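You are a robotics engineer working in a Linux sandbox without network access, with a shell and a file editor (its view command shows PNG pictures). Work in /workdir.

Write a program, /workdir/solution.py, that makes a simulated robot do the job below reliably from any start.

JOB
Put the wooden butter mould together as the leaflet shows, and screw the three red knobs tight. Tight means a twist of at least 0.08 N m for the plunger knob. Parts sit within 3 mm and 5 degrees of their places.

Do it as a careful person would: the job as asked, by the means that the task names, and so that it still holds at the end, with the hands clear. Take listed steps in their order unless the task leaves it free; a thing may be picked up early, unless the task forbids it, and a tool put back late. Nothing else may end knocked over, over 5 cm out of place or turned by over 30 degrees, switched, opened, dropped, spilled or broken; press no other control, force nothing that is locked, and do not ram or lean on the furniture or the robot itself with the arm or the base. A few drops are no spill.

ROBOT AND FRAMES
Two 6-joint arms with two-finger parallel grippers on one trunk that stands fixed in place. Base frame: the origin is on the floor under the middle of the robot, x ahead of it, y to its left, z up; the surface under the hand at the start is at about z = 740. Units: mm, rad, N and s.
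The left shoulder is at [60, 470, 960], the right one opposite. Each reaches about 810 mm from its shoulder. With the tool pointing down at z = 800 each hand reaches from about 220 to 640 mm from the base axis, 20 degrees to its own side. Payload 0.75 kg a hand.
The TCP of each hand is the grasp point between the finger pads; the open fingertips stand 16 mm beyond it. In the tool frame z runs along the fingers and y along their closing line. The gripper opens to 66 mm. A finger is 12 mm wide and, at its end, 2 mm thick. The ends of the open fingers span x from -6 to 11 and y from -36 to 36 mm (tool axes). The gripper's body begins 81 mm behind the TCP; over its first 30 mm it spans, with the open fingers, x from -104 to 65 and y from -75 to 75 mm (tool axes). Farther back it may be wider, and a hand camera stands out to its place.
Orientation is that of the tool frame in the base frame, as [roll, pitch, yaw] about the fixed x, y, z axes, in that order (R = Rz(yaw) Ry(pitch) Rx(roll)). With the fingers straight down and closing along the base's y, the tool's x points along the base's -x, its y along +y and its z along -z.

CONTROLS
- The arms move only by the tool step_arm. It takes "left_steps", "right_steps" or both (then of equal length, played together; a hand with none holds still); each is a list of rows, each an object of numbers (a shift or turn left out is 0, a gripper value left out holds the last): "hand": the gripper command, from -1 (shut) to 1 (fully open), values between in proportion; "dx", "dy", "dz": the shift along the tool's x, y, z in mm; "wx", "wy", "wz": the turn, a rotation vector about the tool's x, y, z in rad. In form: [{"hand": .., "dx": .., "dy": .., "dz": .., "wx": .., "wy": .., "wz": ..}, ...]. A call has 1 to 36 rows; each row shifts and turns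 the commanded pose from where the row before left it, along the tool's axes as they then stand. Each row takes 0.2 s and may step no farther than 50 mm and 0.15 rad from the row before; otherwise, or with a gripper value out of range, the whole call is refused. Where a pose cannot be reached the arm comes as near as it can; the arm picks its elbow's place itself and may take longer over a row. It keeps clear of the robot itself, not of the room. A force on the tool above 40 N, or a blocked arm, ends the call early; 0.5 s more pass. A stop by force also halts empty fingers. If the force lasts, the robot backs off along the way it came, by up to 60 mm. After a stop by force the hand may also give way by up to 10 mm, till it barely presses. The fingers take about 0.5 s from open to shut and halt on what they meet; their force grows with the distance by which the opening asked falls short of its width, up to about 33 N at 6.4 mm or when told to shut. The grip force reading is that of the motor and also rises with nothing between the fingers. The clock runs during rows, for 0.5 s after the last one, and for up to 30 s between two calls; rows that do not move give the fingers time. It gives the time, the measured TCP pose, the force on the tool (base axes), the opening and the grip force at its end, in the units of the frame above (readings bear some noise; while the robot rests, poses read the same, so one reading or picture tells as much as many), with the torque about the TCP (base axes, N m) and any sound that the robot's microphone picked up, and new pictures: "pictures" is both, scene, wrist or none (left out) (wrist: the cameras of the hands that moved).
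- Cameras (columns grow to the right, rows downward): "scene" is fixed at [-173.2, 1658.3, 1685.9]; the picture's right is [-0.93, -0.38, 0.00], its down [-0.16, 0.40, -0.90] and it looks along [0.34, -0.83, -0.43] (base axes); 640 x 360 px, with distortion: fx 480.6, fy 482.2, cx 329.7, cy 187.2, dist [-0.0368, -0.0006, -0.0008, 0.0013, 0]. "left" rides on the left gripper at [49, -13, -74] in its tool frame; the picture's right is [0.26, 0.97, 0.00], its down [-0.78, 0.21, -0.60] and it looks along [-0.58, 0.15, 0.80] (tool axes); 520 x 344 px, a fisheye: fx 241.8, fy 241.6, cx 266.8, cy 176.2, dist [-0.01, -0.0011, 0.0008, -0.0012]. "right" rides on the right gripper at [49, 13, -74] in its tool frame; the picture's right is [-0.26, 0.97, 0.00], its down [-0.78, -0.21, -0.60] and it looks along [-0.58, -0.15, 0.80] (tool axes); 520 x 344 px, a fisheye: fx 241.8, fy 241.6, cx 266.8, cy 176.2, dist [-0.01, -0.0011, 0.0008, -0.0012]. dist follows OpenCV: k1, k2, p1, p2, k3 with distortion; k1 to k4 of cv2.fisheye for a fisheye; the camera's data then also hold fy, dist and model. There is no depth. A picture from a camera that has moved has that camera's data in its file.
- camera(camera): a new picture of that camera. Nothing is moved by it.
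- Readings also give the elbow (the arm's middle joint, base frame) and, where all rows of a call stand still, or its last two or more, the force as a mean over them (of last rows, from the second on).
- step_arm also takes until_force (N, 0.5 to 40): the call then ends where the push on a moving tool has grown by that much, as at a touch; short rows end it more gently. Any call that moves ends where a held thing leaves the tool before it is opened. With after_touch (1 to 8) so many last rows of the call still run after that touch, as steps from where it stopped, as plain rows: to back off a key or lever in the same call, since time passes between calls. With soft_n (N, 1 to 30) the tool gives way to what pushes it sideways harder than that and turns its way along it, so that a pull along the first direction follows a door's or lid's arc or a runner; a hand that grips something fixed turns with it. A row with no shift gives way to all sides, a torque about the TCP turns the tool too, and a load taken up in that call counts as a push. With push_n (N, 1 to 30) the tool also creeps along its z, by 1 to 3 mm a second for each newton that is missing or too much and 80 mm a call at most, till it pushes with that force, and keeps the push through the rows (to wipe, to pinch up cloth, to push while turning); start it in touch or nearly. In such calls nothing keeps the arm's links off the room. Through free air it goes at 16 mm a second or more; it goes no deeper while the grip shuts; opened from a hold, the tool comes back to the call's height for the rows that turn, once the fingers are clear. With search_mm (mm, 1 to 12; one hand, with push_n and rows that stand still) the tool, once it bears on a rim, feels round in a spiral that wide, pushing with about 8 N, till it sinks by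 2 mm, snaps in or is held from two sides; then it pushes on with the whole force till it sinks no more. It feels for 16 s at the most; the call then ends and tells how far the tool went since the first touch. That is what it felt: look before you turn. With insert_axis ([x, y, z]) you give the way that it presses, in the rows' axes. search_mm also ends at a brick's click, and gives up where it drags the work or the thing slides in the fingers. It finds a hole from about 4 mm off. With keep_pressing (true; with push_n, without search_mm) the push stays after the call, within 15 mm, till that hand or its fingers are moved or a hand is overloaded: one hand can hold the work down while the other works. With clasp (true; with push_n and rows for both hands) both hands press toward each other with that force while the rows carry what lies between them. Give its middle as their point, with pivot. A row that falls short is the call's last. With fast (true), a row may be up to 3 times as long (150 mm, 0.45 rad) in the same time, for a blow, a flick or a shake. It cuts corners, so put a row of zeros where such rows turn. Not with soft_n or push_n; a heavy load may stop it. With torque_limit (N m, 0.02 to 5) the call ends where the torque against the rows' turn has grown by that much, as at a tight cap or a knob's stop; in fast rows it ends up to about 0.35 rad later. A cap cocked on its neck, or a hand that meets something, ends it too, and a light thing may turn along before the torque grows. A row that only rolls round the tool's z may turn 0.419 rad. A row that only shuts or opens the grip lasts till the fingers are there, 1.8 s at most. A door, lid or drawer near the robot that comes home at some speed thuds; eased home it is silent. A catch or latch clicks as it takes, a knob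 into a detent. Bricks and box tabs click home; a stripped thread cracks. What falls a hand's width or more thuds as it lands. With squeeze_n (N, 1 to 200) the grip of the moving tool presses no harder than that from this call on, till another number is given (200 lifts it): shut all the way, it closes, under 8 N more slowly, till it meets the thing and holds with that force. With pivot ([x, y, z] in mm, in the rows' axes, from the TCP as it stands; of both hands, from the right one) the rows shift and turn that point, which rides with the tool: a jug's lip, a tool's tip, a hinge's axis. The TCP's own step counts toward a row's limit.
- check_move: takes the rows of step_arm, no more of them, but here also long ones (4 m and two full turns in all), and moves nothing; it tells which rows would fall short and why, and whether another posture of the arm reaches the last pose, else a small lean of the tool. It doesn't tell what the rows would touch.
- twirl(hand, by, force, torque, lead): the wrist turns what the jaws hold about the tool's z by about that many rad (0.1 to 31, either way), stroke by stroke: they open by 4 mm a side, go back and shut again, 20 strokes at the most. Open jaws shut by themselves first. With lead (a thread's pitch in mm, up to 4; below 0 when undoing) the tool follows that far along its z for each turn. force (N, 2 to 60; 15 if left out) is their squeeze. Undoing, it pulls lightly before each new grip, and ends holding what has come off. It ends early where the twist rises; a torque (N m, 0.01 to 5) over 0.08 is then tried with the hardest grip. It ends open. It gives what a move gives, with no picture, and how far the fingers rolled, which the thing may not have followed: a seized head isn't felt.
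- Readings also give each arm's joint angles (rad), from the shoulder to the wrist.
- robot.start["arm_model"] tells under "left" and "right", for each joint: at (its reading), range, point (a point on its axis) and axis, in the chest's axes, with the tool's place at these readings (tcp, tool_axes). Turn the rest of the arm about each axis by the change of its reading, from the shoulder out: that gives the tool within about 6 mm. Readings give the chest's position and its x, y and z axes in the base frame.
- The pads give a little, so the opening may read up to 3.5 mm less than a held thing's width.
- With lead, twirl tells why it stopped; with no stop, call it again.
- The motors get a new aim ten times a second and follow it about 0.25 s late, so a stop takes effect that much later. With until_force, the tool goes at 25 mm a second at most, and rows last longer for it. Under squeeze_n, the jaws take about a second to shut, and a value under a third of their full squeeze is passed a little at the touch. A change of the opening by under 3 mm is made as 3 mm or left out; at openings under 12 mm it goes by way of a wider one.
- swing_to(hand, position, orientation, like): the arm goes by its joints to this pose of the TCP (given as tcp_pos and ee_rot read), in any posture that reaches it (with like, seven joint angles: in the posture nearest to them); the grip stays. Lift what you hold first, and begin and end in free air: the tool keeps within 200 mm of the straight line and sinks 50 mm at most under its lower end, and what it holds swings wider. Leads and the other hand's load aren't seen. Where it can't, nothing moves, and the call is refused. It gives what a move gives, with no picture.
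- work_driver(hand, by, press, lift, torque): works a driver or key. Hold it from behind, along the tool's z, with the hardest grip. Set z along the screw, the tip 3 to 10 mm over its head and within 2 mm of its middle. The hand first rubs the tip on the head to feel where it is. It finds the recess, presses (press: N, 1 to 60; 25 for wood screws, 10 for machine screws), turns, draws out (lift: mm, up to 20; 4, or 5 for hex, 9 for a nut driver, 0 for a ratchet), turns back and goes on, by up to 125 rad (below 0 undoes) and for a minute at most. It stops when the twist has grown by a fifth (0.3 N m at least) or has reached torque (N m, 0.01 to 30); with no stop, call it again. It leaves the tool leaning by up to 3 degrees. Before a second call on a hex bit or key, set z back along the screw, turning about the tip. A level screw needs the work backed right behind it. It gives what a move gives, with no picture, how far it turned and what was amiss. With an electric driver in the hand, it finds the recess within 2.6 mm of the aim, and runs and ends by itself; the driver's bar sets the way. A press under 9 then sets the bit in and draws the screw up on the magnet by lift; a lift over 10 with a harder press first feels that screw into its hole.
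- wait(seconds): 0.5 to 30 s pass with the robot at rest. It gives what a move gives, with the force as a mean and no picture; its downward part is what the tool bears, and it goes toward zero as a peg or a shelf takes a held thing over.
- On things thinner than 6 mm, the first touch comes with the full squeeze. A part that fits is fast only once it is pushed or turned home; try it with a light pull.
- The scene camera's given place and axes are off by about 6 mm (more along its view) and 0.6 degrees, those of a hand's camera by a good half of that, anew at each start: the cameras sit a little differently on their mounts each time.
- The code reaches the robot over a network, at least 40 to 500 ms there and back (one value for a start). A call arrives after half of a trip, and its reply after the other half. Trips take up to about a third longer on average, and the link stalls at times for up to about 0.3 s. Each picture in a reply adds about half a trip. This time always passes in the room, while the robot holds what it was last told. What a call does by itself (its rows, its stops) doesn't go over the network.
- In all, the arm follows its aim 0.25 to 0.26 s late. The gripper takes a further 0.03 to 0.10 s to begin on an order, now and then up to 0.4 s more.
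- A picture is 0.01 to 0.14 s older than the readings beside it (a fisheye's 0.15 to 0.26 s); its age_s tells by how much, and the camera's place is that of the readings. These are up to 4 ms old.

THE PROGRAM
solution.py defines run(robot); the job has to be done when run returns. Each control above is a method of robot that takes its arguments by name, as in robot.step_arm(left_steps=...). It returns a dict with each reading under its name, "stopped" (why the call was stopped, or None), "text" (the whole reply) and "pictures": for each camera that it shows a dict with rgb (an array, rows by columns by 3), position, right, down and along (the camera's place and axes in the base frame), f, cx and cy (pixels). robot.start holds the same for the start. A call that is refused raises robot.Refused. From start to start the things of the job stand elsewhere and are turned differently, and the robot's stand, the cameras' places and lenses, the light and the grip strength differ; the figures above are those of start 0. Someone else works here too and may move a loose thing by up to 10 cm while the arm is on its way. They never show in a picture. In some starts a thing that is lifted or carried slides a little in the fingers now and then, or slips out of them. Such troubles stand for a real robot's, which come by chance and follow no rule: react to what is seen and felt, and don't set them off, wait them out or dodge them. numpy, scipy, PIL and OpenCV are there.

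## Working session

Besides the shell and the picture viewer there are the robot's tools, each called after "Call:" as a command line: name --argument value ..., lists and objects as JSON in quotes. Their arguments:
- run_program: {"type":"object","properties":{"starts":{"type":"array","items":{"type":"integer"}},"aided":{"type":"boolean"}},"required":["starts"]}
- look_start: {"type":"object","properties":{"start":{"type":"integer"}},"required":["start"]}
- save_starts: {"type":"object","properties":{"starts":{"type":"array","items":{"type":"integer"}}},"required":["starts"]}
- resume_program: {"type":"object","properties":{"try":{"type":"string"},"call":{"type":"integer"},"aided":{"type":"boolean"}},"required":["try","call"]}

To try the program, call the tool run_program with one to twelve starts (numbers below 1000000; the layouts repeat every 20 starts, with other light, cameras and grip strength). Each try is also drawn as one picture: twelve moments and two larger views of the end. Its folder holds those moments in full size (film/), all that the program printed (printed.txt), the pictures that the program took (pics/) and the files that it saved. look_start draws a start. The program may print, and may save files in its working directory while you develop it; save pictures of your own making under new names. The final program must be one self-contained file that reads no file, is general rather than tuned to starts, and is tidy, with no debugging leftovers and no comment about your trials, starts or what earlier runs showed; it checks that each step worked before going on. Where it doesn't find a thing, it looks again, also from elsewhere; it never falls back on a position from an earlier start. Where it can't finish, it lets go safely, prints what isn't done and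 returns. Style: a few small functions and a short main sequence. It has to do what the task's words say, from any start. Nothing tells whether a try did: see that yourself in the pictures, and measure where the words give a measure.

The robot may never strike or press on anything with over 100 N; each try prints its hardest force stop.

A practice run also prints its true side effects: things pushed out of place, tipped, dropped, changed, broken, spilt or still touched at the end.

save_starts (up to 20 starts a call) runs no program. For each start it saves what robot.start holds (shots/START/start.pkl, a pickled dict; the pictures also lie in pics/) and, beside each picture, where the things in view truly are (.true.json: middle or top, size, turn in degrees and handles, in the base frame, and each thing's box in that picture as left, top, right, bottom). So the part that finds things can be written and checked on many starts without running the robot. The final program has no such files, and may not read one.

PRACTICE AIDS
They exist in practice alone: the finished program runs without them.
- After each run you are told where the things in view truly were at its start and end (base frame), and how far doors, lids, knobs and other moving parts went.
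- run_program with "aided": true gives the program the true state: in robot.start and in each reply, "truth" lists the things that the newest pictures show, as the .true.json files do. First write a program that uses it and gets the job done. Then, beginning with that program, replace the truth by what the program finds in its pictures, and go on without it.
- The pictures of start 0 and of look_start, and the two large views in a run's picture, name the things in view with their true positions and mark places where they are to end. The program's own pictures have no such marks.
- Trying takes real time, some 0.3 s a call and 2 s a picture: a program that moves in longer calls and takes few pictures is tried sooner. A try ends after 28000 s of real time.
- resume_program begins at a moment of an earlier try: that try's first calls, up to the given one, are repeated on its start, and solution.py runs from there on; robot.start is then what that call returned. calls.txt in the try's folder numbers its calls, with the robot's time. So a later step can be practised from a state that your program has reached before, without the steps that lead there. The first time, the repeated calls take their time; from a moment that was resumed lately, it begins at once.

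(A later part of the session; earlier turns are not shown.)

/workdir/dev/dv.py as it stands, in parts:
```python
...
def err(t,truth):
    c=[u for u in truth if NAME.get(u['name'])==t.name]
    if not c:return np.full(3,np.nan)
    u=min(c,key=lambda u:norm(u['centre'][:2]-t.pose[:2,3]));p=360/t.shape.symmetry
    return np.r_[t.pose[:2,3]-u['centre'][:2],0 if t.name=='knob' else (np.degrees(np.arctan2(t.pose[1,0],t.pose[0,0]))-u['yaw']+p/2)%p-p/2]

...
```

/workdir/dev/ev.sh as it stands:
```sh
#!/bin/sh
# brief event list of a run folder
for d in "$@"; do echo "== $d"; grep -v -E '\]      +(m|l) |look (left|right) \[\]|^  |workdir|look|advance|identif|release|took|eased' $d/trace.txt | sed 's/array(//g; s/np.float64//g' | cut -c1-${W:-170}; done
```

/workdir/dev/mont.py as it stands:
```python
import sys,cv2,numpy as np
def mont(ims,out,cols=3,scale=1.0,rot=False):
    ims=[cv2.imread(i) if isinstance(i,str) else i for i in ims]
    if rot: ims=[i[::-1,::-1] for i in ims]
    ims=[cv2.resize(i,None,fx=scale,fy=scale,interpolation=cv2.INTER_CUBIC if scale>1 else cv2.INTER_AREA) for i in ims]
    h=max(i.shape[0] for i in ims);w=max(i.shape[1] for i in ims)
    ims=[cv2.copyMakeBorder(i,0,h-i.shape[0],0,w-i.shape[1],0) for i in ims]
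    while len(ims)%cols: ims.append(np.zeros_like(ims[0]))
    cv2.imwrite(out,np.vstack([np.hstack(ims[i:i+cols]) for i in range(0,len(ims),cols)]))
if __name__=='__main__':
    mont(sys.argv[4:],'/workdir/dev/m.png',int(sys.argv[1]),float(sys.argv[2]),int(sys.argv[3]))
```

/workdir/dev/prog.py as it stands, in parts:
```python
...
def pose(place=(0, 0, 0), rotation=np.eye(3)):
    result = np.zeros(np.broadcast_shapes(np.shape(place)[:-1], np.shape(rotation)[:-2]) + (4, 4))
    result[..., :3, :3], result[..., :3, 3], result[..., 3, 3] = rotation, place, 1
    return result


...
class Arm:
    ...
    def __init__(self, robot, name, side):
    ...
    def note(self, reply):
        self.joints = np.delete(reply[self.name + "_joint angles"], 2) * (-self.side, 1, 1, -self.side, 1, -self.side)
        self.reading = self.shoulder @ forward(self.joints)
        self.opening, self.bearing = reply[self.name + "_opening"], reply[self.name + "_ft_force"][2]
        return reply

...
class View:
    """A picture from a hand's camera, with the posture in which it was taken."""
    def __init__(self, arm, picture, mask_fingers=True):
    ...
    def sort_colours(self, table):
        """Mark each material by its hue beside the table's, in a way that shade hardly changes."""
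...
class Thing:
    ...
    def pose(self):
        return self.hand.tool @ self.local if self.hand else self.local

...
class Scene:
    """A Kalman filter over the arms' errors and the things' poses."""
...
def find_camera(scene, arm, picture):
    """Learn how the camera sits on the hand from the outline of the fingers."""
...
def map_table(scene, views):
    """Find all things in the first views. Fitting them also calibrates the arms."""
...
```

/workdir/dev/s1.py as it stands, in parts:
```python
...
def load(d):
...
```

```bash
cd /workdir; cat src/p8_job.py; cat dev/hooks.py; cat src/build.sh; cat dev/fake.py
```

```text
# ---------------------------------------------------------------------------------------------
# The job

# Where each part goes on the base, how high above its seat it first meets others, and which parts guide it there.
Seat = namedtuple("Seat", "kind place hover entry guides_x guides_y")
CROSSPIECES = ("divider", "end")
LEAFLET = ([Seat("side", at(0, y, 16), 24, 7, (), ()) for y in (-31, 31)]
           + [Seat("divider", at(x, 0, 23, np.pi / 2), 62, 27, ["side"], ["side"]) for x in (-31, 31)]
           + [Seat("end", at(x, 0, 23, np.pi / 2), 62, 27, ["side"], ["side"]) for x in (-93, 93)]
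           + [Seat("plunger", at(x, 0, 23), 92 if x else 66, 49, CROSSPIECES, ["side"]) for x in (-62, 62, 0)]
           + [Seat("yoke", at(0, 0, 86), 40, 18, ["end"], ["end"])]
           + [Seat("knob", at(x, 0, 102), 26, 14, ["yoke"], ["yoke"]) for x in (-62, 62, 0)])
STROKE, TIGHT = 2.85, 0.15


def seat_poses(scene, seat):
    """The poses, alike by symmetry, that a part must take between its neighbours as they really stand."""
    base, shift = scene.named("base")[0], np.zeros(3)
    for axis, kinds in enumerate((seat.guides_x, seat.guides_y)):
        guides = sorted([thing for thing in scene.named(*kinds) if thing.support is base],
                        key=lambda thing: norm(thing.place[:2, 3] - seat.place[:2, 3]))[:2]
        for guide in guides:
            shift[axis] += (inv(base.pose) @ guide.pose @ inv(guide.place) @ seat.place - seat.place)[axis, 3] / len(guides)
    turns = SHAPES[seat.kind].symmetry
    return base.pose @ at(*shift) @ seat.place @ at(yaw=np.arange(turns) * 2 * np.pi / turns)


def nearest(poses, target):
    return poses[norm(gap(target, poses)[:, 3:], axis=1).argmin()]


def sits(scene, thing, seat, proud=0):
    """Whether no corner of a thing is farther from where it belongs than can be told from a picture."""
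    miss = gap(nearest(seat_poses(scene, seat), thing.pose), thing.pose)
    height = abs(miss[2]) + norm(miss[3:5] @ thing.pose[:2, 1::-1] * thing.extent[:2])
    return norm(miss[:2]) < 4 and height < 4.8 + proud and norm(miss[3:5]) < 0.12


def check_mould(scene, view):
    base = scene.named("base")[0]
    if not check_standing(scene, view, base, (0.8, 2.5, 7)):
        base.lost = True
        raise Mishap("the mould is not where it was")


def check_both(scene, thing):
    """Measure a held part and the mould in one picture."""
    view = look(scene, thing.hand)
    if not check_held(scene, view, thing):
        raise Mishap(f"the {thing.name} is not seen in the fingers")
    check_mould(scene, view)


def bring_over(scene, move, seat):
    """Hold the part just above where it enters, and give its goal. A long one first makes a detour to see the base's end."""
    def hover():
        return at(z=seat.hover) @ nearest(seat_poses(scene, seat), move.goal) @ inv(move.thing.local)

    aside = move.arm.drawn_in(at(*110 * hover()[:2, 0], max(0, 100 - seat.place[2, 3] - seat.hover)) @ hover())
    if move.thing.extent[0] > 100 and has_room(scene, move.arm, aside):
        travel(scene, move.arm, aside)
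        check_both(scene, move.thing)
    travel(scene, move.arm, hover())
    check_both(scene, move.thing)
    return nearest(seat_poses(scene, seat), move.thing.pose)


def goes_home(part, goal, seat, attempt):
    return lower(part, goal, seat.entry, min(7 + attempt, 11), 0.5) < 2.2


def takes_thread(knob, goal, seat, attempt):
    """Whether a knob sinks onto its stud and resists a light turn back. If so, it gets its first turn."""
    arm = knob.hand
    if lower(knob, goal, seat.entry, 5.5, 0.5) > 9.4 + 0.25 * attempt:
        return False
    arm.relax()
    if caught := arm.roll(arm.joints[5] - 0.9, torque_limit=0.07):
        arm.roll(STROKE, torque_limit=0.15)
    return caught


def insert(scene, move, seat):
    """Lower a part into its seat. Where it catches, lift it and try again a little to one side."""
    thing, enters = move.thing, takes_thread if seat.kind == "knob" else goes_home
    for attempt in range(10 if seat.kind == "knob" else 5):
        aside = 0.6 * np.sqrt(max(0, attempt - 1)) * turn(Z, 2.4 * attempt) @ X
        if enters(thing, at(*aside) @ bring_over(scene, move, seat), seat, attempt):
            return release(scene, thing)
        scene.loosen([thing], np.array([0.4, 0.1, 1, 0.005, 1.2 / thing.extent[0], 0.005]), 8 * Z)
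    scene.named("base")[0].lost = True
    raise Mishap(f"the {thing.name} does not go in")


def pinch_knob(arm, knob, squeeze):
    if not arm.shut_on(knob.pinch.width, squeeze):
        arm.open_to(66)
        arm.rise(HOVER)
        raise Mishap("the fingers missed the knob")


def stroke(arm, knob):
    """Turn a knob through the wrist's whole range with a light grip. Tells whether it came to its stop."""
    arm.roll(-STROKE)
    pinch_knob(arm, knob, 18)
    stopped = arm.roll(STROKE, torque_limit=0.1)
    arm.open_to(knob.pinch.opening)
    return stopped


def tighten(arm, knob):
    """Turn a knob on in small steps. Tells whether its twist, beyond the wrist's friction, rose to a tight one."""
    arm.roll(-0.1)
    arm.roll(0)
    friction = arm.twist()
    pinch_knob(arm, knob, 200)
    for _ in range(15):
        arm.roll(arm.joints[5] + 0.02)
        if tight := arm.twist() - friction > TIGHT:
            break
    arm.open_to(knob.pinch.opening)
    return tight


def screw_down(scene, seat):
    """Run a knob down its stud, stroke by stroke, while the hand stays on its axis. Tells whether it is tight."""
    def round_knob():
        return tool_at(*knob.pose[:2, 3], TABLE + seat.place[2, 3] + 22, arm.line_to(knob.pose))

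    knob, tight = next(thing for thing in scene.things if thing.seat is seat), False
    knob.place, knob.play = at(z=4) @ seat.place, np.array([1.5, 1.5, 4, 0, 0, 0])
    arm = min(scene.arms, key=lambda arm: span(arm, knob.pose))
    arm.open_to(knob.pinch.opening)
    travel(scene, arm, at(z=HOVER) @ round_knob())
    check_mould(scene, look(scene, arm))
    ease(arm, pose(), round_knob(), -Z, 20, entry=6, slack=0.7)
    for _ in range(8):
        if norm(gap(arm.tool, round_knob())[:3] * (1, 1, 0.4)) > 3:
            break
        if stroke(arm, knob):
            tight = tighten(arm, knob)
            break
    arm.rise(HOVER)
    return tight and check_standing(scene, look(scene, arm), knob) and sits(scene, knob, seat)


def advance(scene, seat):
    """Do the next thing toward filling a seat. Tells whether it is filled."""
    base, goals, screwed = scene.named("base")[0], seat_poses(scene, seat), seat.kind == "knob"
    parts = sorted([thing for thing in scene.named(seat.kind) if not thing.seat],
                   key=lambda thing: (not thing.pinch, min(span(arm, thing.pose) for arm in scene.arms)))
    for thing in parts:
        if sits(scene, thing, seat, 9 * screwed):
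            thing.support, thing.seat, thing.place = base, seat, seat.place
            return True
    lean = 0.05 if screwed else 0.45
    for thing in parts:
        if move := plan(scene, thing, goals, np.zeros(len(goals)), lean=lean, above=seat.hover):
            take(scene, move)
            insert(scene, move, seat)
            view = look(scene, move.arm)
            check_mould(scene, view)
            thing.lost = not scene.measure(view, thing)
            return False
    arms = [arm for arm in scene.arms if span(arm, goals[0]) < 570 + 100 * lean] or scene.arms
    if any(put_aside(scene, thing, arms) for thing in parts) or slide(scene, parts[0], partial(remoteness, scene)):
        return False
    raise Unfinished(f"no hand can take the {seat.kind}")


def remoteness(scene, places):
    return 2 * np.maximum(0, np.min([span(arm, places) for arm in scene.arms], 0) - 570)


def base_awkwardness(scene, places):
    """How far the right hand is from reaching all studs from straight above, and the left from the grooves."""
    left, right = scene.arms
    studs = np.maximum(span(right, places @ at(62)), span(right, places @ at(-62)))
    return 2 * np.maximum(0, studs - 560) + 0.5 * np.maximum(0, span(left, places) - 575)


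def draw_base_near(scene):
    """Do the next thing toward having the base within reach. Tells whether it is."""
    base = scene.named("base")[0]
    return base_awkwardness(scene, base.pose) < 20 or not slide(scene, base, partial(base_awkwardness, scene))


def free_hands(scene):
    """After a mishap: put down what is still held, and note what has fallen from the fingers."""
    for thing in [thing for thing in scene.things if thing.hand]:
        carried = thing.pinch.lifts and thing.hand.opening > thing.pinch.width - 5
        if move := carried and plan(scene, thing, *free_spots(scene, thing, [thing.hand])):
            set_down(scene, thing, move.goal)
            continue
        if carried:
            lower(thing, at(z=TABLE - thing.pose[2, 3]) @ thing.pose, slack=4)
        release(scene, thing)


def persist(scene, step):
    """Repeat a step until it tells that it is done, setting right whatever goes wrong in between."""
    for _ in range(12):
        try:
            free_hands(scene)
            find_lost(scene)
            if step(scene):
                return
        except Mishap as mishap:
            print(f"Trying again: {mishap}.")
    raise Unfinished("a step failed too often")


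def survey(scene):
    map_table(scene, tour(scene))
    return True


def withdraw(scene):
    travel(scene, scene.working, own_side(scene.working, PARK))
    return True


def run(robot):
    scene = Scene(robot)
    for arm in scene.arms:
        find_camera(scene, arm, robot.start["pictures"][arm.name])
    steps = [("find the parts", survey), ("draw the base near", draw_base_near)]
    for seat in LEAFLET:
        steps.append((f"fit the next {seat.kind}", partial(advance, seat=seat)))
        if seat.kind == "knob":
            steps.append(("tighten it", partial(screw_down, seat=seat)))
    try:
        while steps:
            persist(scene, steps[0][1])
            steps.pop(0)
        print("The mould is together and its knobs are tight.")
    except Unfinished as reason:
        print(f"Stopped, as {reason}. Not done: {', '.join(name for name, _ in steps)}.")
    with suppress(Mishap):
        free_hands(scene)
        withdraw(scene)


# ---- development hooks (never part of the final program)
import pickle as _pk, time as _tm, traceback as _tb, sys as _sys
np.set_printoptions(precision=2, suppress=True, linewidth=200)
_F = None
def _say(*a):
    if _F: print(f"[{len(_R.log)-1} t{_R.time:.0f}]", *a, file=_F, flush=True)
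class _Rec:
    def __init__(s, robot):
        s.r = robot; s.start = robot.start; s.Refused = robot.Refused; s.time = 0; s.truth = []; s.old = []
        s.log = [('start', {}, s.start)]
        if robot.start['time'] > 0: _resume(s, open('/workdir/dev/replay.txt').read().strip())
    def __getattr__(s, name):
        def call(**kw):
            r = getattr(s.r, name)(**kw)
            s.log.append((name, kw, r)); s.time = r.get('time', s.time); s.last = r
            if r.get('truth'): s.truth = r['truth']
            odd = [l for l in r['text'].split('\n') if l and not l.startswith(('time', 'left_', 'right_', 'chest')) and 'joints allow' not in l]
            if odd and not kw.get('pictures') or r['stopped']: _say('   TEXT', name, r['stopped'], odd)
            return r
        return call
def _resume(rec, f):
    class U(_pk.Unpickler):
        def persistent_load(s, n): return rec if n == 'robot' else globals()[n]
    scene = U(open(f, 'rb')).load()[0]; rec.log *= int(f.split('snap_')[1][:4]) + 1; g = globals()
    for t in scene.things + scene.fixtures:
        n = Thing(t.name, t.local); t.__dict__ = {**n.__dict__, **t.__dict__, 'shape': n.shape, 'boxes': n.boxes, 'extent': n.extent}
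    Scene.__init__ = lambda s, robot: s.__dict__.update(scene.__dict__)
    g['find_camera'] = g['survey'] = lambda *a: True; rec.start = {**rec.start, 'pictures': dict(left=0, right=0)}
    if n := sum(bool(t.seat) for t in scene.things): g['draw_base_near'] = g['survey']; g['_SKIP'] = n; del LEAFLET[:n]
_SKIP = 0
def _deg(g): return g * [1, 1, 1, 57.3, 57.3, 57.3]
def _wrap(name, before=None, after=None):
    f = globals()[name]
    def g(*a, **k):
        if before: _say(name, before(*a, **k))
        r = f(*a, **k)
        if after: after(r, *a, **k)
        return r
    globals()[name] = g
_q = [None]
def _overlay(scene, view):
    im = cv2.resize(np.asarray(view.lens['rgb'])[..., ::-1], None, fx=2, fy=2, interpolation=cv2.INTER_CUBIC)
    for t in scene.things:
        for x, y in (view.pixels(apply(t.pose, visible_edges(view, t, scene.things)[:, 0])) + .5) * 2 - .5: cv2.circle(im, (int(x * 8), int(y * 8)), 9, (0, 255, 0) if t.hand else (255, 255, 0), -1, cv2.LINE_AA, 3)
    im = im[::-1, ::-1].copy(); cv2.putText(im, str(len(_R.log) - 1), (10, 40), 0, 1.2, (255, 255, 255), 2); cv2.imwrite(f'ov_{len(_R.log)-1:04d}.jpg', im)
_measure = Scene.measure
def _m(scene, view, thing, *a, **k):
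    _q[0] = None; p = thing.local; r = _measure(scene, view, thing, *a, **k)
    if _q[0] and scene.table_colour and len(scene.fixtures) > 1: _say('     m', thing.name, bool(r), np.array(_q[0]), _deg(gap(p, thing.local)))
    return r
Scene.measure = _m
_wrap('credible', after=lambda r, *a: _q.__setitem__(0, a))
_wrap('check_standing', after=lambda r, scene, view, *a: _overlay(scene, view))
_wrap('check_held', after=lambda r, scene, view, *a: _overlay(scene, view))
_wrap('look', after=lambda view, scene, arm: (_overlay(scene, view), _say('  look', arm.name, [t.name for t in scene.things if t.lost])))
_wrap('take', lambda s, m: (m.thing.name, m.arm.name, m.thing.pose[:3, 3], 'tilt', round(57.3 * tilt(m.thing.pose @ m.grip)), 'goal', m.goal[:3, 3]),
      lambda r, s, m: _say('  took', m.arm.opening, _deg(gap(pose(), m.thing.local @ m.grip))))
_wrap('locate', lambda s, t: t.name, lambda r, s, t: _say('  located', t.name, _deg(gap(pose(), t.pose))))
_wrap('release', lambda s, t: t.name)
_wrap('sits', after=lambda r, s, t, seat, *a: norm(t.pose[:2, 3] - s.things[0].pose[:2, 3]) < 110 and _say('  sits', t.name, r, _deg(gap(seat.place, inv(s.named('base')[0].pose) @ t.pose)), _deg(gap(nearest(seat_poses(s, seat), t.pose), t.pose))))
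_wrap('map_table', after=lambda r, s, v: _say('map', [(t.name, t.pose[:2, 3].round().tolist()) for t in s.things + s.fixtures if not t.support], 'lost', [t.name for t in s.things if t.lost]))
class _P(_pk.Pickler):
    def persistent_id(s, o): return o.__name__ if isinstance(o, type) and globals().get(o.__name__) is o and o.__module__ == Scene.__module__ else 'robot' if isinstance(o, _Rec) else None
View.__getstate__ = lambda v: {k: x for k, x in v.__dict__.items() if k in ('arm', 'joints', 'lens', 'free')}
def _snap(tag, *a):
    if _F: _P(open(f'snap_{len(_R.log)-1:04d}_{tag}.pkl', 'wb')).dump((*a, _R.truth))
_wrap('identify', lambda s, v, t: (_snap('id_' + t.name, s, v, t), t.name)[1], lambda r, s, v, t: _say('  identified', r))
_wrap('advance', lambda s, seat: (_snap('adv', s, _SKIP + [x is seat for x in LEAFLET].index(True)), seat.kind)[1])
_wrap('tighten', after=lambda r, *a: _say('tight', r))
_tw = Arm.twist
Arm.twist = lambda arm: (lambda t: (_say('  twist', round(t, 3)), t)[1])(_tw(arm))
_ease, _creep, _cur = ease, Arm.creep, []
def ease(arm, tip, goal, *a, **k):
    _cur[:] = [tip, goal]; n = len(_R.log)
    try: r = _ease(arm, tip, goal, *a, **k); _say('  eased' if r < 2.2 else '  BLOCKED', round(r, 1), 'in', len(_R.log) - n, 'Fz', arm.bearing, _deg(gap(goal, arm.tool @ tip))); return r
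    finally: _cur.clear()
def _f(arm, tip, step, way):
    goal = _cur[1] if _cur else moved(arm.tool @ tip, step); _creep(arm, tip, step, way)
    _say('       l', _deg(gap(goal, arm.tool @ tip)), 'Fz', arm.bearing, 'lead', (1e3 * (inverse(inv(arm.shoulder) @ arm.aim) - arm.joints)).round())
Arm.creep = _f
_take, _dropped = take, set()
def take(scene, move):
    import os
    _take(scene, move); k = int(os.getcwd().split('start')[-1]) if 'start' in os.getcwd() else 0
    if 900 <= k < 1000 and move.pinch.lifts and move.thing not in _dropped:
        _dropped.add(move.thing); h = np.random.default_rng(k + 1000 * len(_dropped)).uniform(55, 100); move.arm.rise(h); move.arm.open_to(min(66, move.pinch.width + 7)); move.arm.shut_on(0); move.arm.lose_aim(); raise Mishap(f'FORCED DROP {h:.0f}')
_persist = persist
def persist(scene, step):
    n = len(_R.log)
    def limited(scene):
        if len(_R.log) > n + 300: raise Unfinished('DEV LIMIT')
        return step(scene)
    _persist(scene, limited)
_run = run
def run(robot):
    global _R, _F
    _R = _Rec(robot); _F = open('trace.txt', 'w'); t0 = _tm.process_time(); _say(__import__('os').getcwd())
    globals()['print'] = lambda *a, **k: __import__('builtins').print(*a, **k) if k else (_say('PRINT', *a), None)[1]
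    try: _run(_R); _say('END')
    except Exception: _say(_tb.format_exc())
    finally: _say('cpu', _tm.process_time() - t0); _pk.dump(_R.log, open('log.pkl', 'wb'))
#!/bin/sh
cd /workdir; cat src/p[1-9]*.py > dev/prog.py
if [ "$1" = final ]; then cp dev/prog.py solution.py; else cat dev/prog.py dev/hooks.py > solution.py; fi
python3 -c "import sys;sys.dont_write_bytecode=True;import solution" && wc -l dev/prog.py
"kinematic dry run of the job logic with perfect perception"
from dv import *
import json
class Fake:
    Refused=Exception
    def __init__(s):
        s.start=pickle.load(open('/workdir/shots/0/start.pkl','rb'));s.op={'left':66,'right':66};s.rows=0;s.calls=0
        s.T={h:pose(s.start[h+'_tcp_pos'],Rotation.from_euler('xyz',s.start[h+'_ee_rot']).as_matrix()) for h in s.op}
    def reply(s):
        r={'stopped':None,'text':'','pictures':{}};s.calls+=1
        for h,T in s.T.items(): r.update({h+'_tcp_pos':T[:3,3],h+'_ee_rot':Rotation.from_matrix(T[:3,:3]).as_euler('xyz'),h+'_opening':s.op[h],h+'_ft_force':[0,0,0],h+'_joint angles':np.insert(inverse(at(-60,-470 if h=='left' else 470,-960)@T)*((-1,1,1,-1,1,-1) if h=='left' else 1),2,0)})
        return r
    def step_arm(s,**k):
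        for h in s.op:
            for w in k.get(h+'_steps',[]):
                v=np.array([w.get(n,0) for n in('dx','dy','dz','wx','wy','wz')],float);assert norm(v[:3])<=50 and norm(v[3:])<=.15
                s.T[h]=s.T[h]@moved(pose(),v);s.rows+=1
                q=inverse(at(-60,-470 if h=='left' else 470,-960)@s.T[h]);assert abs(q[5])<3.03 and q[4]>.12 and q[2]>.4,q
                if 'hand' in w:s.op[h]=33*(w['hand']+1) or s.width
        return s.reply()
    def swing_to(s,hand,position,orientation): s.T[hand]=pose(position,Rotation.from_euler('xyz',orientation).as_matrix());return s.reply()
    def twirl(s,**k): return s.reply()
def layout(k):
    T={}
    src=[json.load(open(f'/workdir/shots/{k}/pics/000_{c}.true.json'))['things'] for c in('scene','left','right')]
    f=f'/workdir/dev/truth{k}.pkl'
    if os.path.exists(f):src.append(pickle.load(open(f,'rb')))
    for t in sum(src,[]):
        if t['name'] in NAME:T[NAME[t['name']],tuple(t['centre'][:2])]=at(*t['centre'][:2],round(t['foot_top_z'][0]),np.radians(t['yaw']))
    D={}
    for (n,_),P in T.items():D.setdefault(n,[]).append(P)
    if 'long rack' not in D:D['long rack']=[at(z=-8)@(D['side'][0]+D['side'][1])/2]
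    return D
def go(k,tweak=None):
    R=Fake();D=layout(k);out=[]
    if tweak:tweak(D)
    def mt(scene,views):
        stock(scene)
        for t in scene.things:t.local=D[t.name].pop() if D[t.name] else at(300,-400,740);t.lost=False
        y=scene.named('yoke')[0];b=scene.named('base')[0]
        L=Thing('leaflet',at(700,b.pose[1,3]+40,TABLE))
        while min(room(L,L.pose,t) for t in scene.things)<25:L.local=at(5)@L.local
        scene.fixtures.append(L)
    def tk(scene,m):
        R.width=m.pinch.width;out.append(f"{m.thing.name[:2]}{m.arm.name[0].upper()}{np.degrees(tilt(m.thing.pose@m.grip)):.0f}"+('' if m.goal[2,3]>741 else '~' if not m.pinch.lifts else '_'));_take(scene,m)
        if m.thing.name=='base':out[-1]+='(%d,%d,%d)'%(*m.goal[:2,3],np.degrees(gap(m.thing.pose,m.goal)[5]))
    def low(arm,tip,goal,*a,**k):arm.follow(np.array([goal@inv(tip)]));return 0
    prog.map_table=mt;prog.take=tk;prog.ease=low;prog.lead_for=lambda *a:np.zeros(6);Scene.measure=lambda *a:True;prog.View=lambda *a:None;Arm.picture=lambda s:None;prog.find_camera=lambda *a:True
    prog.look=lambda *a:None;prog.check_standing=lambda *a:True;prog.check_held=prog.check_mould=lambda *a:None;prog.print=lambda *a:out.append('!'+str(a[0])) if isinstance(a[0],str) and 'knob stops' not in a[0] else None
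    t0=time.time()
    try:prog.run(R)
    except Exception as e:
        out.append('FAIL '+repr(e))
        if not isinstance(e,(Mishap,Unfinished)):import traceback;traceback.print_exc()
    print(k,round(time.time()-t0),R.calls,R.rows,' '.join(out),flush=True)
_take=prog.take
if __name__=='__main__':
    for k in sys.argv[1:]:go(int(k))
```

```bash
cd /workdir; cat dev/dv.py; ls shots; python3 - <<'E'
import json
for k in range(20):
    for c in ('scene','left','right'):
        for t in json.load(open(f'shots/{k}/pics/000_{c}.true.json'))['things']:
            if 'leaf' in t['name'] or 'stand' in t['name']:
                print(k,c,t); 
E
```

```text
import os;os.environ['OMP_NUM_THREADS']=os.environ['OPENBLAS_NUM_THREADS']='1'
import prog,pickle,sys,time,glob
from prog import *
from mont import mont
np.set_printoptions(precision=2,suppress=True,linewidth=170)
NAME={'mould base':'base','mould side':'side','mould divider':'divider','mould end':'end','butter plunger':'plunger','mould yoke':'yoke','plunger knob':'knob','long draining rack':'long rack','short draining rack':'short rack'}
def draw(view,things,s=2,use=None):
    im=cv2.resize(np.asarray(view.lens['rgb'])[...,::-1],None,fx=s,fy=s,interpolation=cv2.INTER_CUBIC)
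    for t in use or things:
        for x,y in (view.pixels(apply(t.pose,visible_edges(view,t,things)[:,0]))+.5)*s-.5: cv2.circle(im,(int(x*8),int(y*8)),5,(255,255,0),-1,cv2.LINE_AA,3)
    return im
def err(t,truth):
    c=[u for u in truth if NAME.get(u['name'])==t.name]
    if not c:return np.full(3,np.nan)
    u=min(c,key=lambda u:norm(u['centre'][:2]-t.pose[:2,3]));p=360/t.shape.symmetry
    return np.r_[t.pose[:2,3]-u['centre'][:2],0 if t.name=='knob' else (np.degrees(np.arctan2(t.pose[1,0],t.pose[0,0]))-u['yaw']+p/2)%p-p/2]

def snap(f):
    class U(pickle.Unpickler):
        def persistent_load(s,n): return getattr(prog,n,None)
    a=U(open(f,'rb')).load();s=a[0]
    for t in s.things+s.fixtures:
        n=Thing(t.name,t.local);t.__dict__={**n.__dict__,**t.__dict__,'shape':n.shape,'boxes':n.boxes,'extent':n.extent}
    for v in a[1] if isinstance(a[1],list) else []:
        d=dict(v.__dict__);v.__init__(v.arm,v.lens);v.__dict__.update(d);v.sort_colours(s.table_colour[v.arm])
    return a
def where(t,truth):
    c=apply(t.pose,t.extent*(0,0,.5))[0];u=min([u for u in truth if NAME.get(u['name'])==t.name],key=lambda u:norm(u['centre']-c))
    return f"err {c-u['centre']} tilt {np.degrees(np.arccos(t.pose[2,2])):.0f}/{u['tilt']} yaw {np.degrees(np.arctan2(t.pose[1,0],t.pose[0,0])):.0f}/{u['yaw']} at {u['centre']}"
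0
1
10
11
12
13
14
15
16
17
18
19
2
3
4
5
6
7
8
9
```

```bash
cd /workdir; cat dev/p9.py; cat dev/e.sh; cat dev/mont.py; ls runs/021_start913 | grep -v ov_ | head -50; python3 -c "
import json
print(set(t['name'] for t in json.load(open('shots/13/pics/000_scene.true.json'))['things']))"
```

```text
from dv import *
from collections import Counter
def why(s,t):
    C=Counter()
    for tool,pinch in grasps(t,True):
        for arm in s.arms:
            above=tool@at(z=-HOVER);pts=apply(np.array([tool,above]),hand_points(pinch.opening))
            if tilt(tool)>1.06:continue
            if not arm.reaches(np.array([tool,above,at(z=25)@tool])).all():r='reach'
            elif apply(tool,PALM)[:,2].min()<TABLE+8:r='palm'
            elif clearance(pts,[t])<1:r='self'
            else:
                c,n=min((clearance(pts,[o]),o.name) for o in s.obstacles(t));r='OK' if c>3 else f'{n} {c:.0f}'
            C[arm.name,pinch.width,r]+=1
    print(t.name,t.pose[:3,3],dict(C))
if __name__=='__main__':
    s,i,truth=snap(sys.argv[1]);print([(t.name,t.pose[:2,3]) for t in s.fixtures])
    for t in s.named(LEAFLET[i].kind):
        if not t.seat:why(s,t)
#!/bin/sh
cd /workdir; W=${W:-200} dev/ev.sh "$@" | grep -v -E 'sits.*True|\] map|^$' | sed -E "s/ +/ /g; /take/s/\.[0-9]*([], ])/\1/g; s/'//g; s/ ,/,/g"
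import sys,cv2,numpy as np
def mont(ims,out,cols=3,scale=1.0,rot=False):
    ims=[cv2.imread(i) if isinstance(i,str) else i for i in ims]
    if rot: ims=[i[::-1,::-1] for i in ims]
    ims=[cv2.resize(i,None,fx=scale,fy=scale,interpolation=cv2.INTER_CUBIC if scale>1 else cv2.INTER_AREA) for i in ims]
    h=max(i.shape[0] for i in ims);w=max(i.shape[1] for i in ims)
    ims=[cv2.copyMakeBorder(i,0,h-i.shape[0],0,w-i.shape[1],0) for i in ims]
    while len(ims)%cols: ims.append(np.zeros_like(ims[0]))
    cv2.imwrite(out,np.vstack([np.hstack(ims[i:i+cols]) for i in range(0,len(ims),cols)]))
if __name__=='__main__':
    mont(sys.argv[4:],'/workdir/dev/m.png',int(sys.argv[1]),float(sys.argv[2]),int(sys.argv[3]))
calls.txt
film
film.png
log.pkl
pics
printed.txt
snap_0082_adv.pkl
snap_0082_id_base.pkl
snap_0115_adv.pkl
snap_0115_id_side.pkl
snap_0152_adv.pkl
snap_0190_adv.pkl
snap_0224_adv.pkl
snap_0224_id_side.pkl
snap_0344_adv.pkl
snap_0344_id_base.pkl
snap_0383_adv.pkl
snap_0418_adv.pkl
snap_0418_id_divider.pkl
snap_0455_adv.pkl
snap_0488_adv.pkl
snap_0488_id_divider.pkl
snap_0528_adv.pkl
snap_0564_adv.pkl
snap_0564_id_end.pkl
snap_0605_adv.pkl
snap_0637_adv.pkl
snap_0637_id_end.pkl
snap_0677_adv.pkl
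snap_0711_adv.pkl
snap_0711_id_plunger.pkl
snap_0756_adv.pkl
snap_0789_adv.pkl
snap_0789_id_plunger.pkl
snap_0838_adv.pkl
solution.py
trace.txt
{'mould end', 'mould yoke', 'plunger knob', 'butter plunger', 'mould divider', 'mould base', 'mould side', 'short draining rack'}
```

```bash
cd /workdir; src/build.sh; cd dev; python3 p9.py ../runs/021_start913/snap_0838_adv.pkl; grep -h '\] map' ../runs/0[12][0-9]_start*/trace.txt | sed -E "s/.*\('leaflet/leaflet/"; ls ../runs/021_start913/pics | head -40 | tr '\n' ' '; python3 mont.py 2 1.5 0 ../shots/13/pics/000_scene.png ../shots/0/pics/000_scene.png  ../shots/4/pics/000_scene.png ../shots/10/pics/000_scene.png
```

```text
1547 dev/prog.py
[('trunk', array([0., 0.])), ('leaflet', array([695.05, 137.21]))]
plunger [772.12 367.66 740.  ] {('left', 16, 'leaflet -26'): 2, ('right', 16, 'reach'): 600, ('left', 16, 'leaflet -28'): 3, ('left', 16, 'leaflet -34'): 1, ('left', 16, 'reach'): 577, ('left', 16, 'leaflet -27'): 3, ('left', 16, 'leaflet -31'): 1, ('left', 16, 'leaflet -32'): 1, ('left', 16, 'leaflet -33'): 2, ('left', 16, 'leaflet -5'): 5, ('left', 16, 'leaflet -7'): 1, ('left', 16, 'leaflet -14'): 2, ('left', 16, 'leaflet -16'): 1, ('left', 16, 'leaflet -30'): 1}
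leaflet', [701.0, 134.0])] lost []
leaflet', [764.0, 106.0])] lost []
leaflet', [722.0, -84.0])] lost ['plunger', 'plunger']
leaflet', [701.0, 131.0])] lost []
leaflet', [729.0, 74.0])] lost []
leaflet', [764.0, 108.0])] lost []
leaflet', [729.0, 75.0])] lost []
leaflet', [764.0, 109.0])] lost []
leaflet', [764.0, 109.0])] lost []
leaflet', [771.0, 109.0])] lost []
leaflet', [729.0, 81.0])] lost []
leaflet', [771.0, 109.0])] lost []
leaflet', [729.0, 81.0])] lost ['plunger']
leaflet', [695.0, 137.0])] lost []
leaflet', [771.0, 109.0])] lost []
000_left.json 000_left.png 000_right.json 000_right.png 000_scene.json 000_scene.png 006_left.json 006_left.png 008_left.json 008_left.png 011_left.json 011_left.png 014_left.json 014_left.png 016_left.json 016_left.png 019_left.json 019_left.png 021_left.json 021_left.png 024_left.json 024_left.png 028_right.json 028_right.png 030_right.json 030_right.png 033_right.json 033_right.png 036_right.json 036_right.png 038_right.json 038_right.png 041_right.json 041_right.png 043_right.json 043_right.png 046_right.json 046_right.png 053_left.json 053_left.png 
```

View /workdir/dev/m.png

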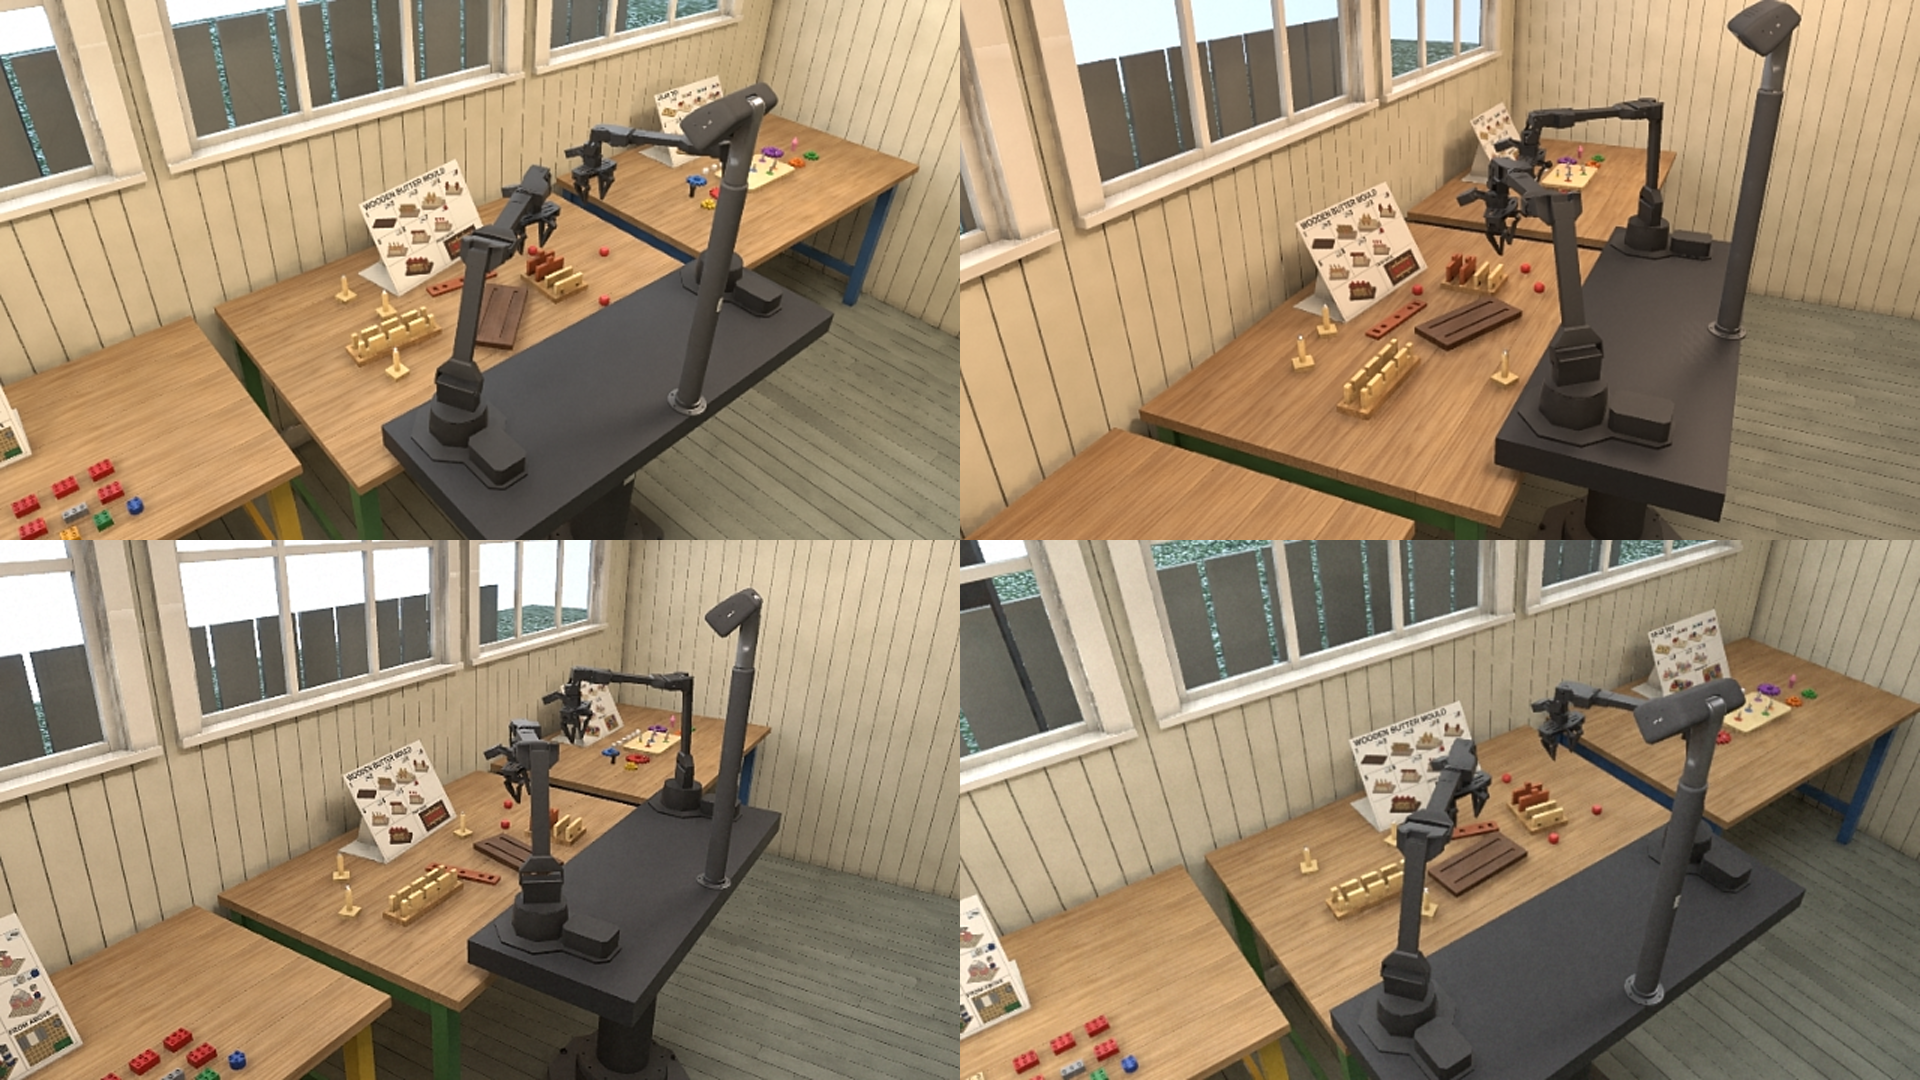

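```bash
cd /workdir/dev; cat rp.py; cat s1.py; ls ../runs/0{10,11,12,15,20,21}_start*/log.pkl
```

```text
"offline replay: rp.py run func[,func] -> /tmp/rp/<run>/snap_NNNN_<func>.pkl with the call's arguments"
import os,sys,pickle,types
os.environ['OMP_NUM_THREADS']=os.environ['OPENBLAS_NUM_THREADS']='1'
run=sys.argv[1];L=pickle.load(open(f'/workdir/runs/{run}/log.pkl','rb'))
os.makedirs(f'/tmp/rp/{run}',exist_ok=True);os.chdir(f'/tmp/rp/{run}')
m=types.ModuleType('sol');sys.modules['sol']=m;exec(open(f'/workdir/runs/{run}/solution.py').read(),m.__dict__)
class R:
    start=L[0][2];i=0
    class Refused(Exception):pass
    def __getattr__(s,n):
        def f(**k):
            R.i+=1;assert L[R.i][0]==n and L[R.i][1].keys()==k.keys(),(R.i,k,L[R.i][1]);return L[R.i][2]
        return f
for f in sys.argv[2].split(','): m._wrap(f,lambda *a,f=f,**k:m._snap(f,*a))
m._overlay=lambda *a:None
m.run(R());print(R.i,len(L))
from dv import *
Q=[];_c=prog.credible;_m=Scene.measure
def cred(*a): Q[-1]+=list(a);return _c(*a)
def meas(s,v,t):
    Q.append([t.name,norm(t.pose[:3,3]-v.camera[:3,3]),v.k]);r=_m(s,v,t)
    if r is None:Q.pop()
    else:Q[-1].append(r)
    return r
View.k=-1;prog.credible=cred;Scene.measure=meas
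def load(d):
    L=pickle.load(open(d+'/log.pkl','rb'))
    class R: start=L[0][2]
    s=Scene(R);views=[];tr=[]
    for arm in s.arms: assert find_camera(s,arm,R.start['pictures'][arm.name])
    for n,kw,r in L[1:]:
        if kw.get('pictures') and len(views)<16:
            arm=s.arms['right_steps' in kw];arm.note(r);views.append(View(arm,r['pictures'][arm.name]));views[-1].k=len(views)-1;tr+=r.get('truth',[])
    return s,views,tr
if __name__=='__main__':
  for d in sys.argv[1:]:
    s,views,tr=load(d);t0=time.time();n0=len(Q);miss=map_table(s,views)
    E=np.array([err(t,tr) for t in s.things])
    print(d,round(time.time()-t0),'missing',[t.name for t in miss],'med',np.median(E,0),'bad',[(t.name,e) for t,e in zip(s.things,E) if not abs(e-np.median(E,0)).max()<3.5],'fits',len(Q)-n0,sum(q[-1] for q in Q[n0:]))
  for n in NAME.values():
    A=np.array([q[1:] for q in Q if q[0]==n],float);print(n,len(A),A[:,-1].mean().round(2),*np.percentile(A[:,2:5],[5,25,50,95],axis=0).T)
  mont([draw(v,s.things,1) for v in views],'m.png',4,.95,True)
../runs/010_start0/log.pkl
../runs/010_start10/log.pkl
../runs/010_start11/log.pkl
../runs/010_start12/log.pkl
../runs/010_start2/log.pkl
../runs/010_start3/log.pkl
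../runs/010_start4/log.pkl
../runs/010_start5/log.pkl
../runs/010_start6/log.pkl
../runs/010_start8/log.pkl
../runs/011_start13/log.pkl
../runs/011_start7/log.pkl
../runs/012_start0/log.pkl
../runs/012_start13/log.pkl
../runs/012_start4/log.pkl
../runs/012_start7/log.pkl
../runs/015_start0/log.pkl
../runs/015_start13/log.pkl
../runs/015_start4/log.pkl
../runs/015_start7/log.pkl
../runs/020_start27/log.pkl
../runs/020_start904/log.pkl
../runs/021_start27/log.pkl
../runs/021_start904/log.pkl
../runs/021_start913/log.pkl
```

```bash
cd /workdir/dev; mkdir -p /tmp/sv; cat > s3.py <<'E'
"survey offline -> /tmp/sv/<run>.pkl (scene, views, truth)"
from dv import *
def load(d):
    L=pickle.load(open(d+'/log.pkl','rb'))
    class R: start=L[0][2]
    s=Scene(R);views=[];tr=[]
    for arm in s.arms: find_camera(s,arm,R.start['pictures'][arm.name])
    for n,kw,r in L[1:]:
        if kw.get('pictures') and len(views)<16:
            arm=s.arms['right_steps' in kw];arm.note(r);views.append(View(arm,r['pictures'][arm.name]));tr+=r.get('truth',[])
    return s,views,tr
View.__getstate__ = lambda v: {k: x for k, x in v.__dict__.items() if k in ('arm', 'joints', 'lens', 'free')}
if __name__=='__main__':
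  for d in sys.argv[1:]:
    s,views,tr=load('../runs/'+d);t0=time.time();map_table(s,views)
    E=np.array([err(t,tr) for t in s.things])
    print(d,round(time.time()-t0),'lost',[t.name for t in s.things if t.lost],'med',np.nanmedian(E,0),'bad',[(t.name,e) for t,e in zip(s.things,E) if not abs(e-np.nanmedian(E,0)).max()<3.5],s.fixtures[-1].pose[:2,3],flush=True)
    for a in s.arms:a.robot=None
    pickle.dump((s,views,tr),open(f'/tmp/sv/{d}.pkl','wb'))
E
python3 s3.py 010_start{0,10,11,12,2,3} > /tmp/a.txt & python3 s3.py 010_start{4,5,6,8} 021_start{27,913} > /tmp/b.txt; wait; cat /tmp/a.txt /tmp/b.txt
```

```text
010_start0 14 lost ['plunger', 'plunger'] med [2.85 0.46 0.53] bad [('plunger', array([ -4.31,   5.38, -22.91])), ('plunger', array([-7.83,  4.81, 33.12]))] [722.  -85.6]
010_start10 17 lost [] med [-3.55 -4.11 -0.43] bad [] [750. 151.]
010_start11 15 lost [] med [-4.02  3.98  0.47] bad [('long rack', array([-8.35,  4.54,  0.53])), ('side', array([-7.87,  5.05,  0.52])), ('side', array([-7.98,  4.79,  0.46]))] [211.  644.5]
010_start12 16 lost [] med [1.49 4.59 0.72] bad [('long rack', array([-2.55,  3.68,  1.17])), ('side', array([-2.24,  4.38,  1.05])), ('side', array([-2.36,  4.54,  1.06])), ('plunger', array([-2.5 ,  8.52,  0.47]))] [743. 116.]
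010_start2 15 lost [] med [-1.69 -3.45 -0.61] bad [('side', array([ 2.25, -2.48,  0.09])), ('plunger', array([ 3.12, -4.52, -0.61]))] [267.   640.16]
010_start3 17 lost ['plunger'] med [-1.81  4.    0.32] bad [('plunger', array([-9.3 ,  0.93, 25.12]))] [785.    86.04]
010_start4 15 lost [] med [-3.59 -5.49 -0.67] bad [('long rack', array([ 0.93, -5.3 , -0.98])), ('side', array([ 1.13, -5.51, -0.99])), ('side', array([ 1.16, -4.53, -1.04])), ('plunger', array([ 1.66, -8.34, -1.28])), ('plunger', array([ 3.46, -6.12, -0.88]))] [729.   77.5]
010_start5 15 lost [] med [ 0.82 -4.33 -0.34] bad [] [771. -66.]
010_start6 15 lost [] med [ 4.67 -1.59 -0.37] bad [] [209.53 665.5 ]
010_start8 15 lost [] med [ 4.12 -1.33  0.  ] bad [] [764.   60.7]
021_start27 14 lost [] med [2.47 1.99 0.55] bad [] [771. 109.]
021_start913 16 lost [] med [-4.05  0.75  0.01] bad [] [695.89 144.  ]
```

```bash
cd /workdir/dev; cat > l1.py <<'E'
from dv import *
def sv(d):
    s,views,tr=pickle.load(open(f'/tmp/sv/{d}.pkl','rb'))
    for v in views:
        dd=dict(v.__dict__);v.arm.opening=66;v.__init__(v.arm,v.lens);v.__dict__.update(dd);v.sort_colours(s.table_colour[v.arm])
    return s,views,tr
if __name__=='__main__':
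    s,views,tr=sv(sys.argv[1])
    mont([np.asarray(v.lens['rgb'])[...,::-1] for v in views],'m.png',4,.95,True)
E
python3 l1.py 021_start913
```

```text
(no output)
```

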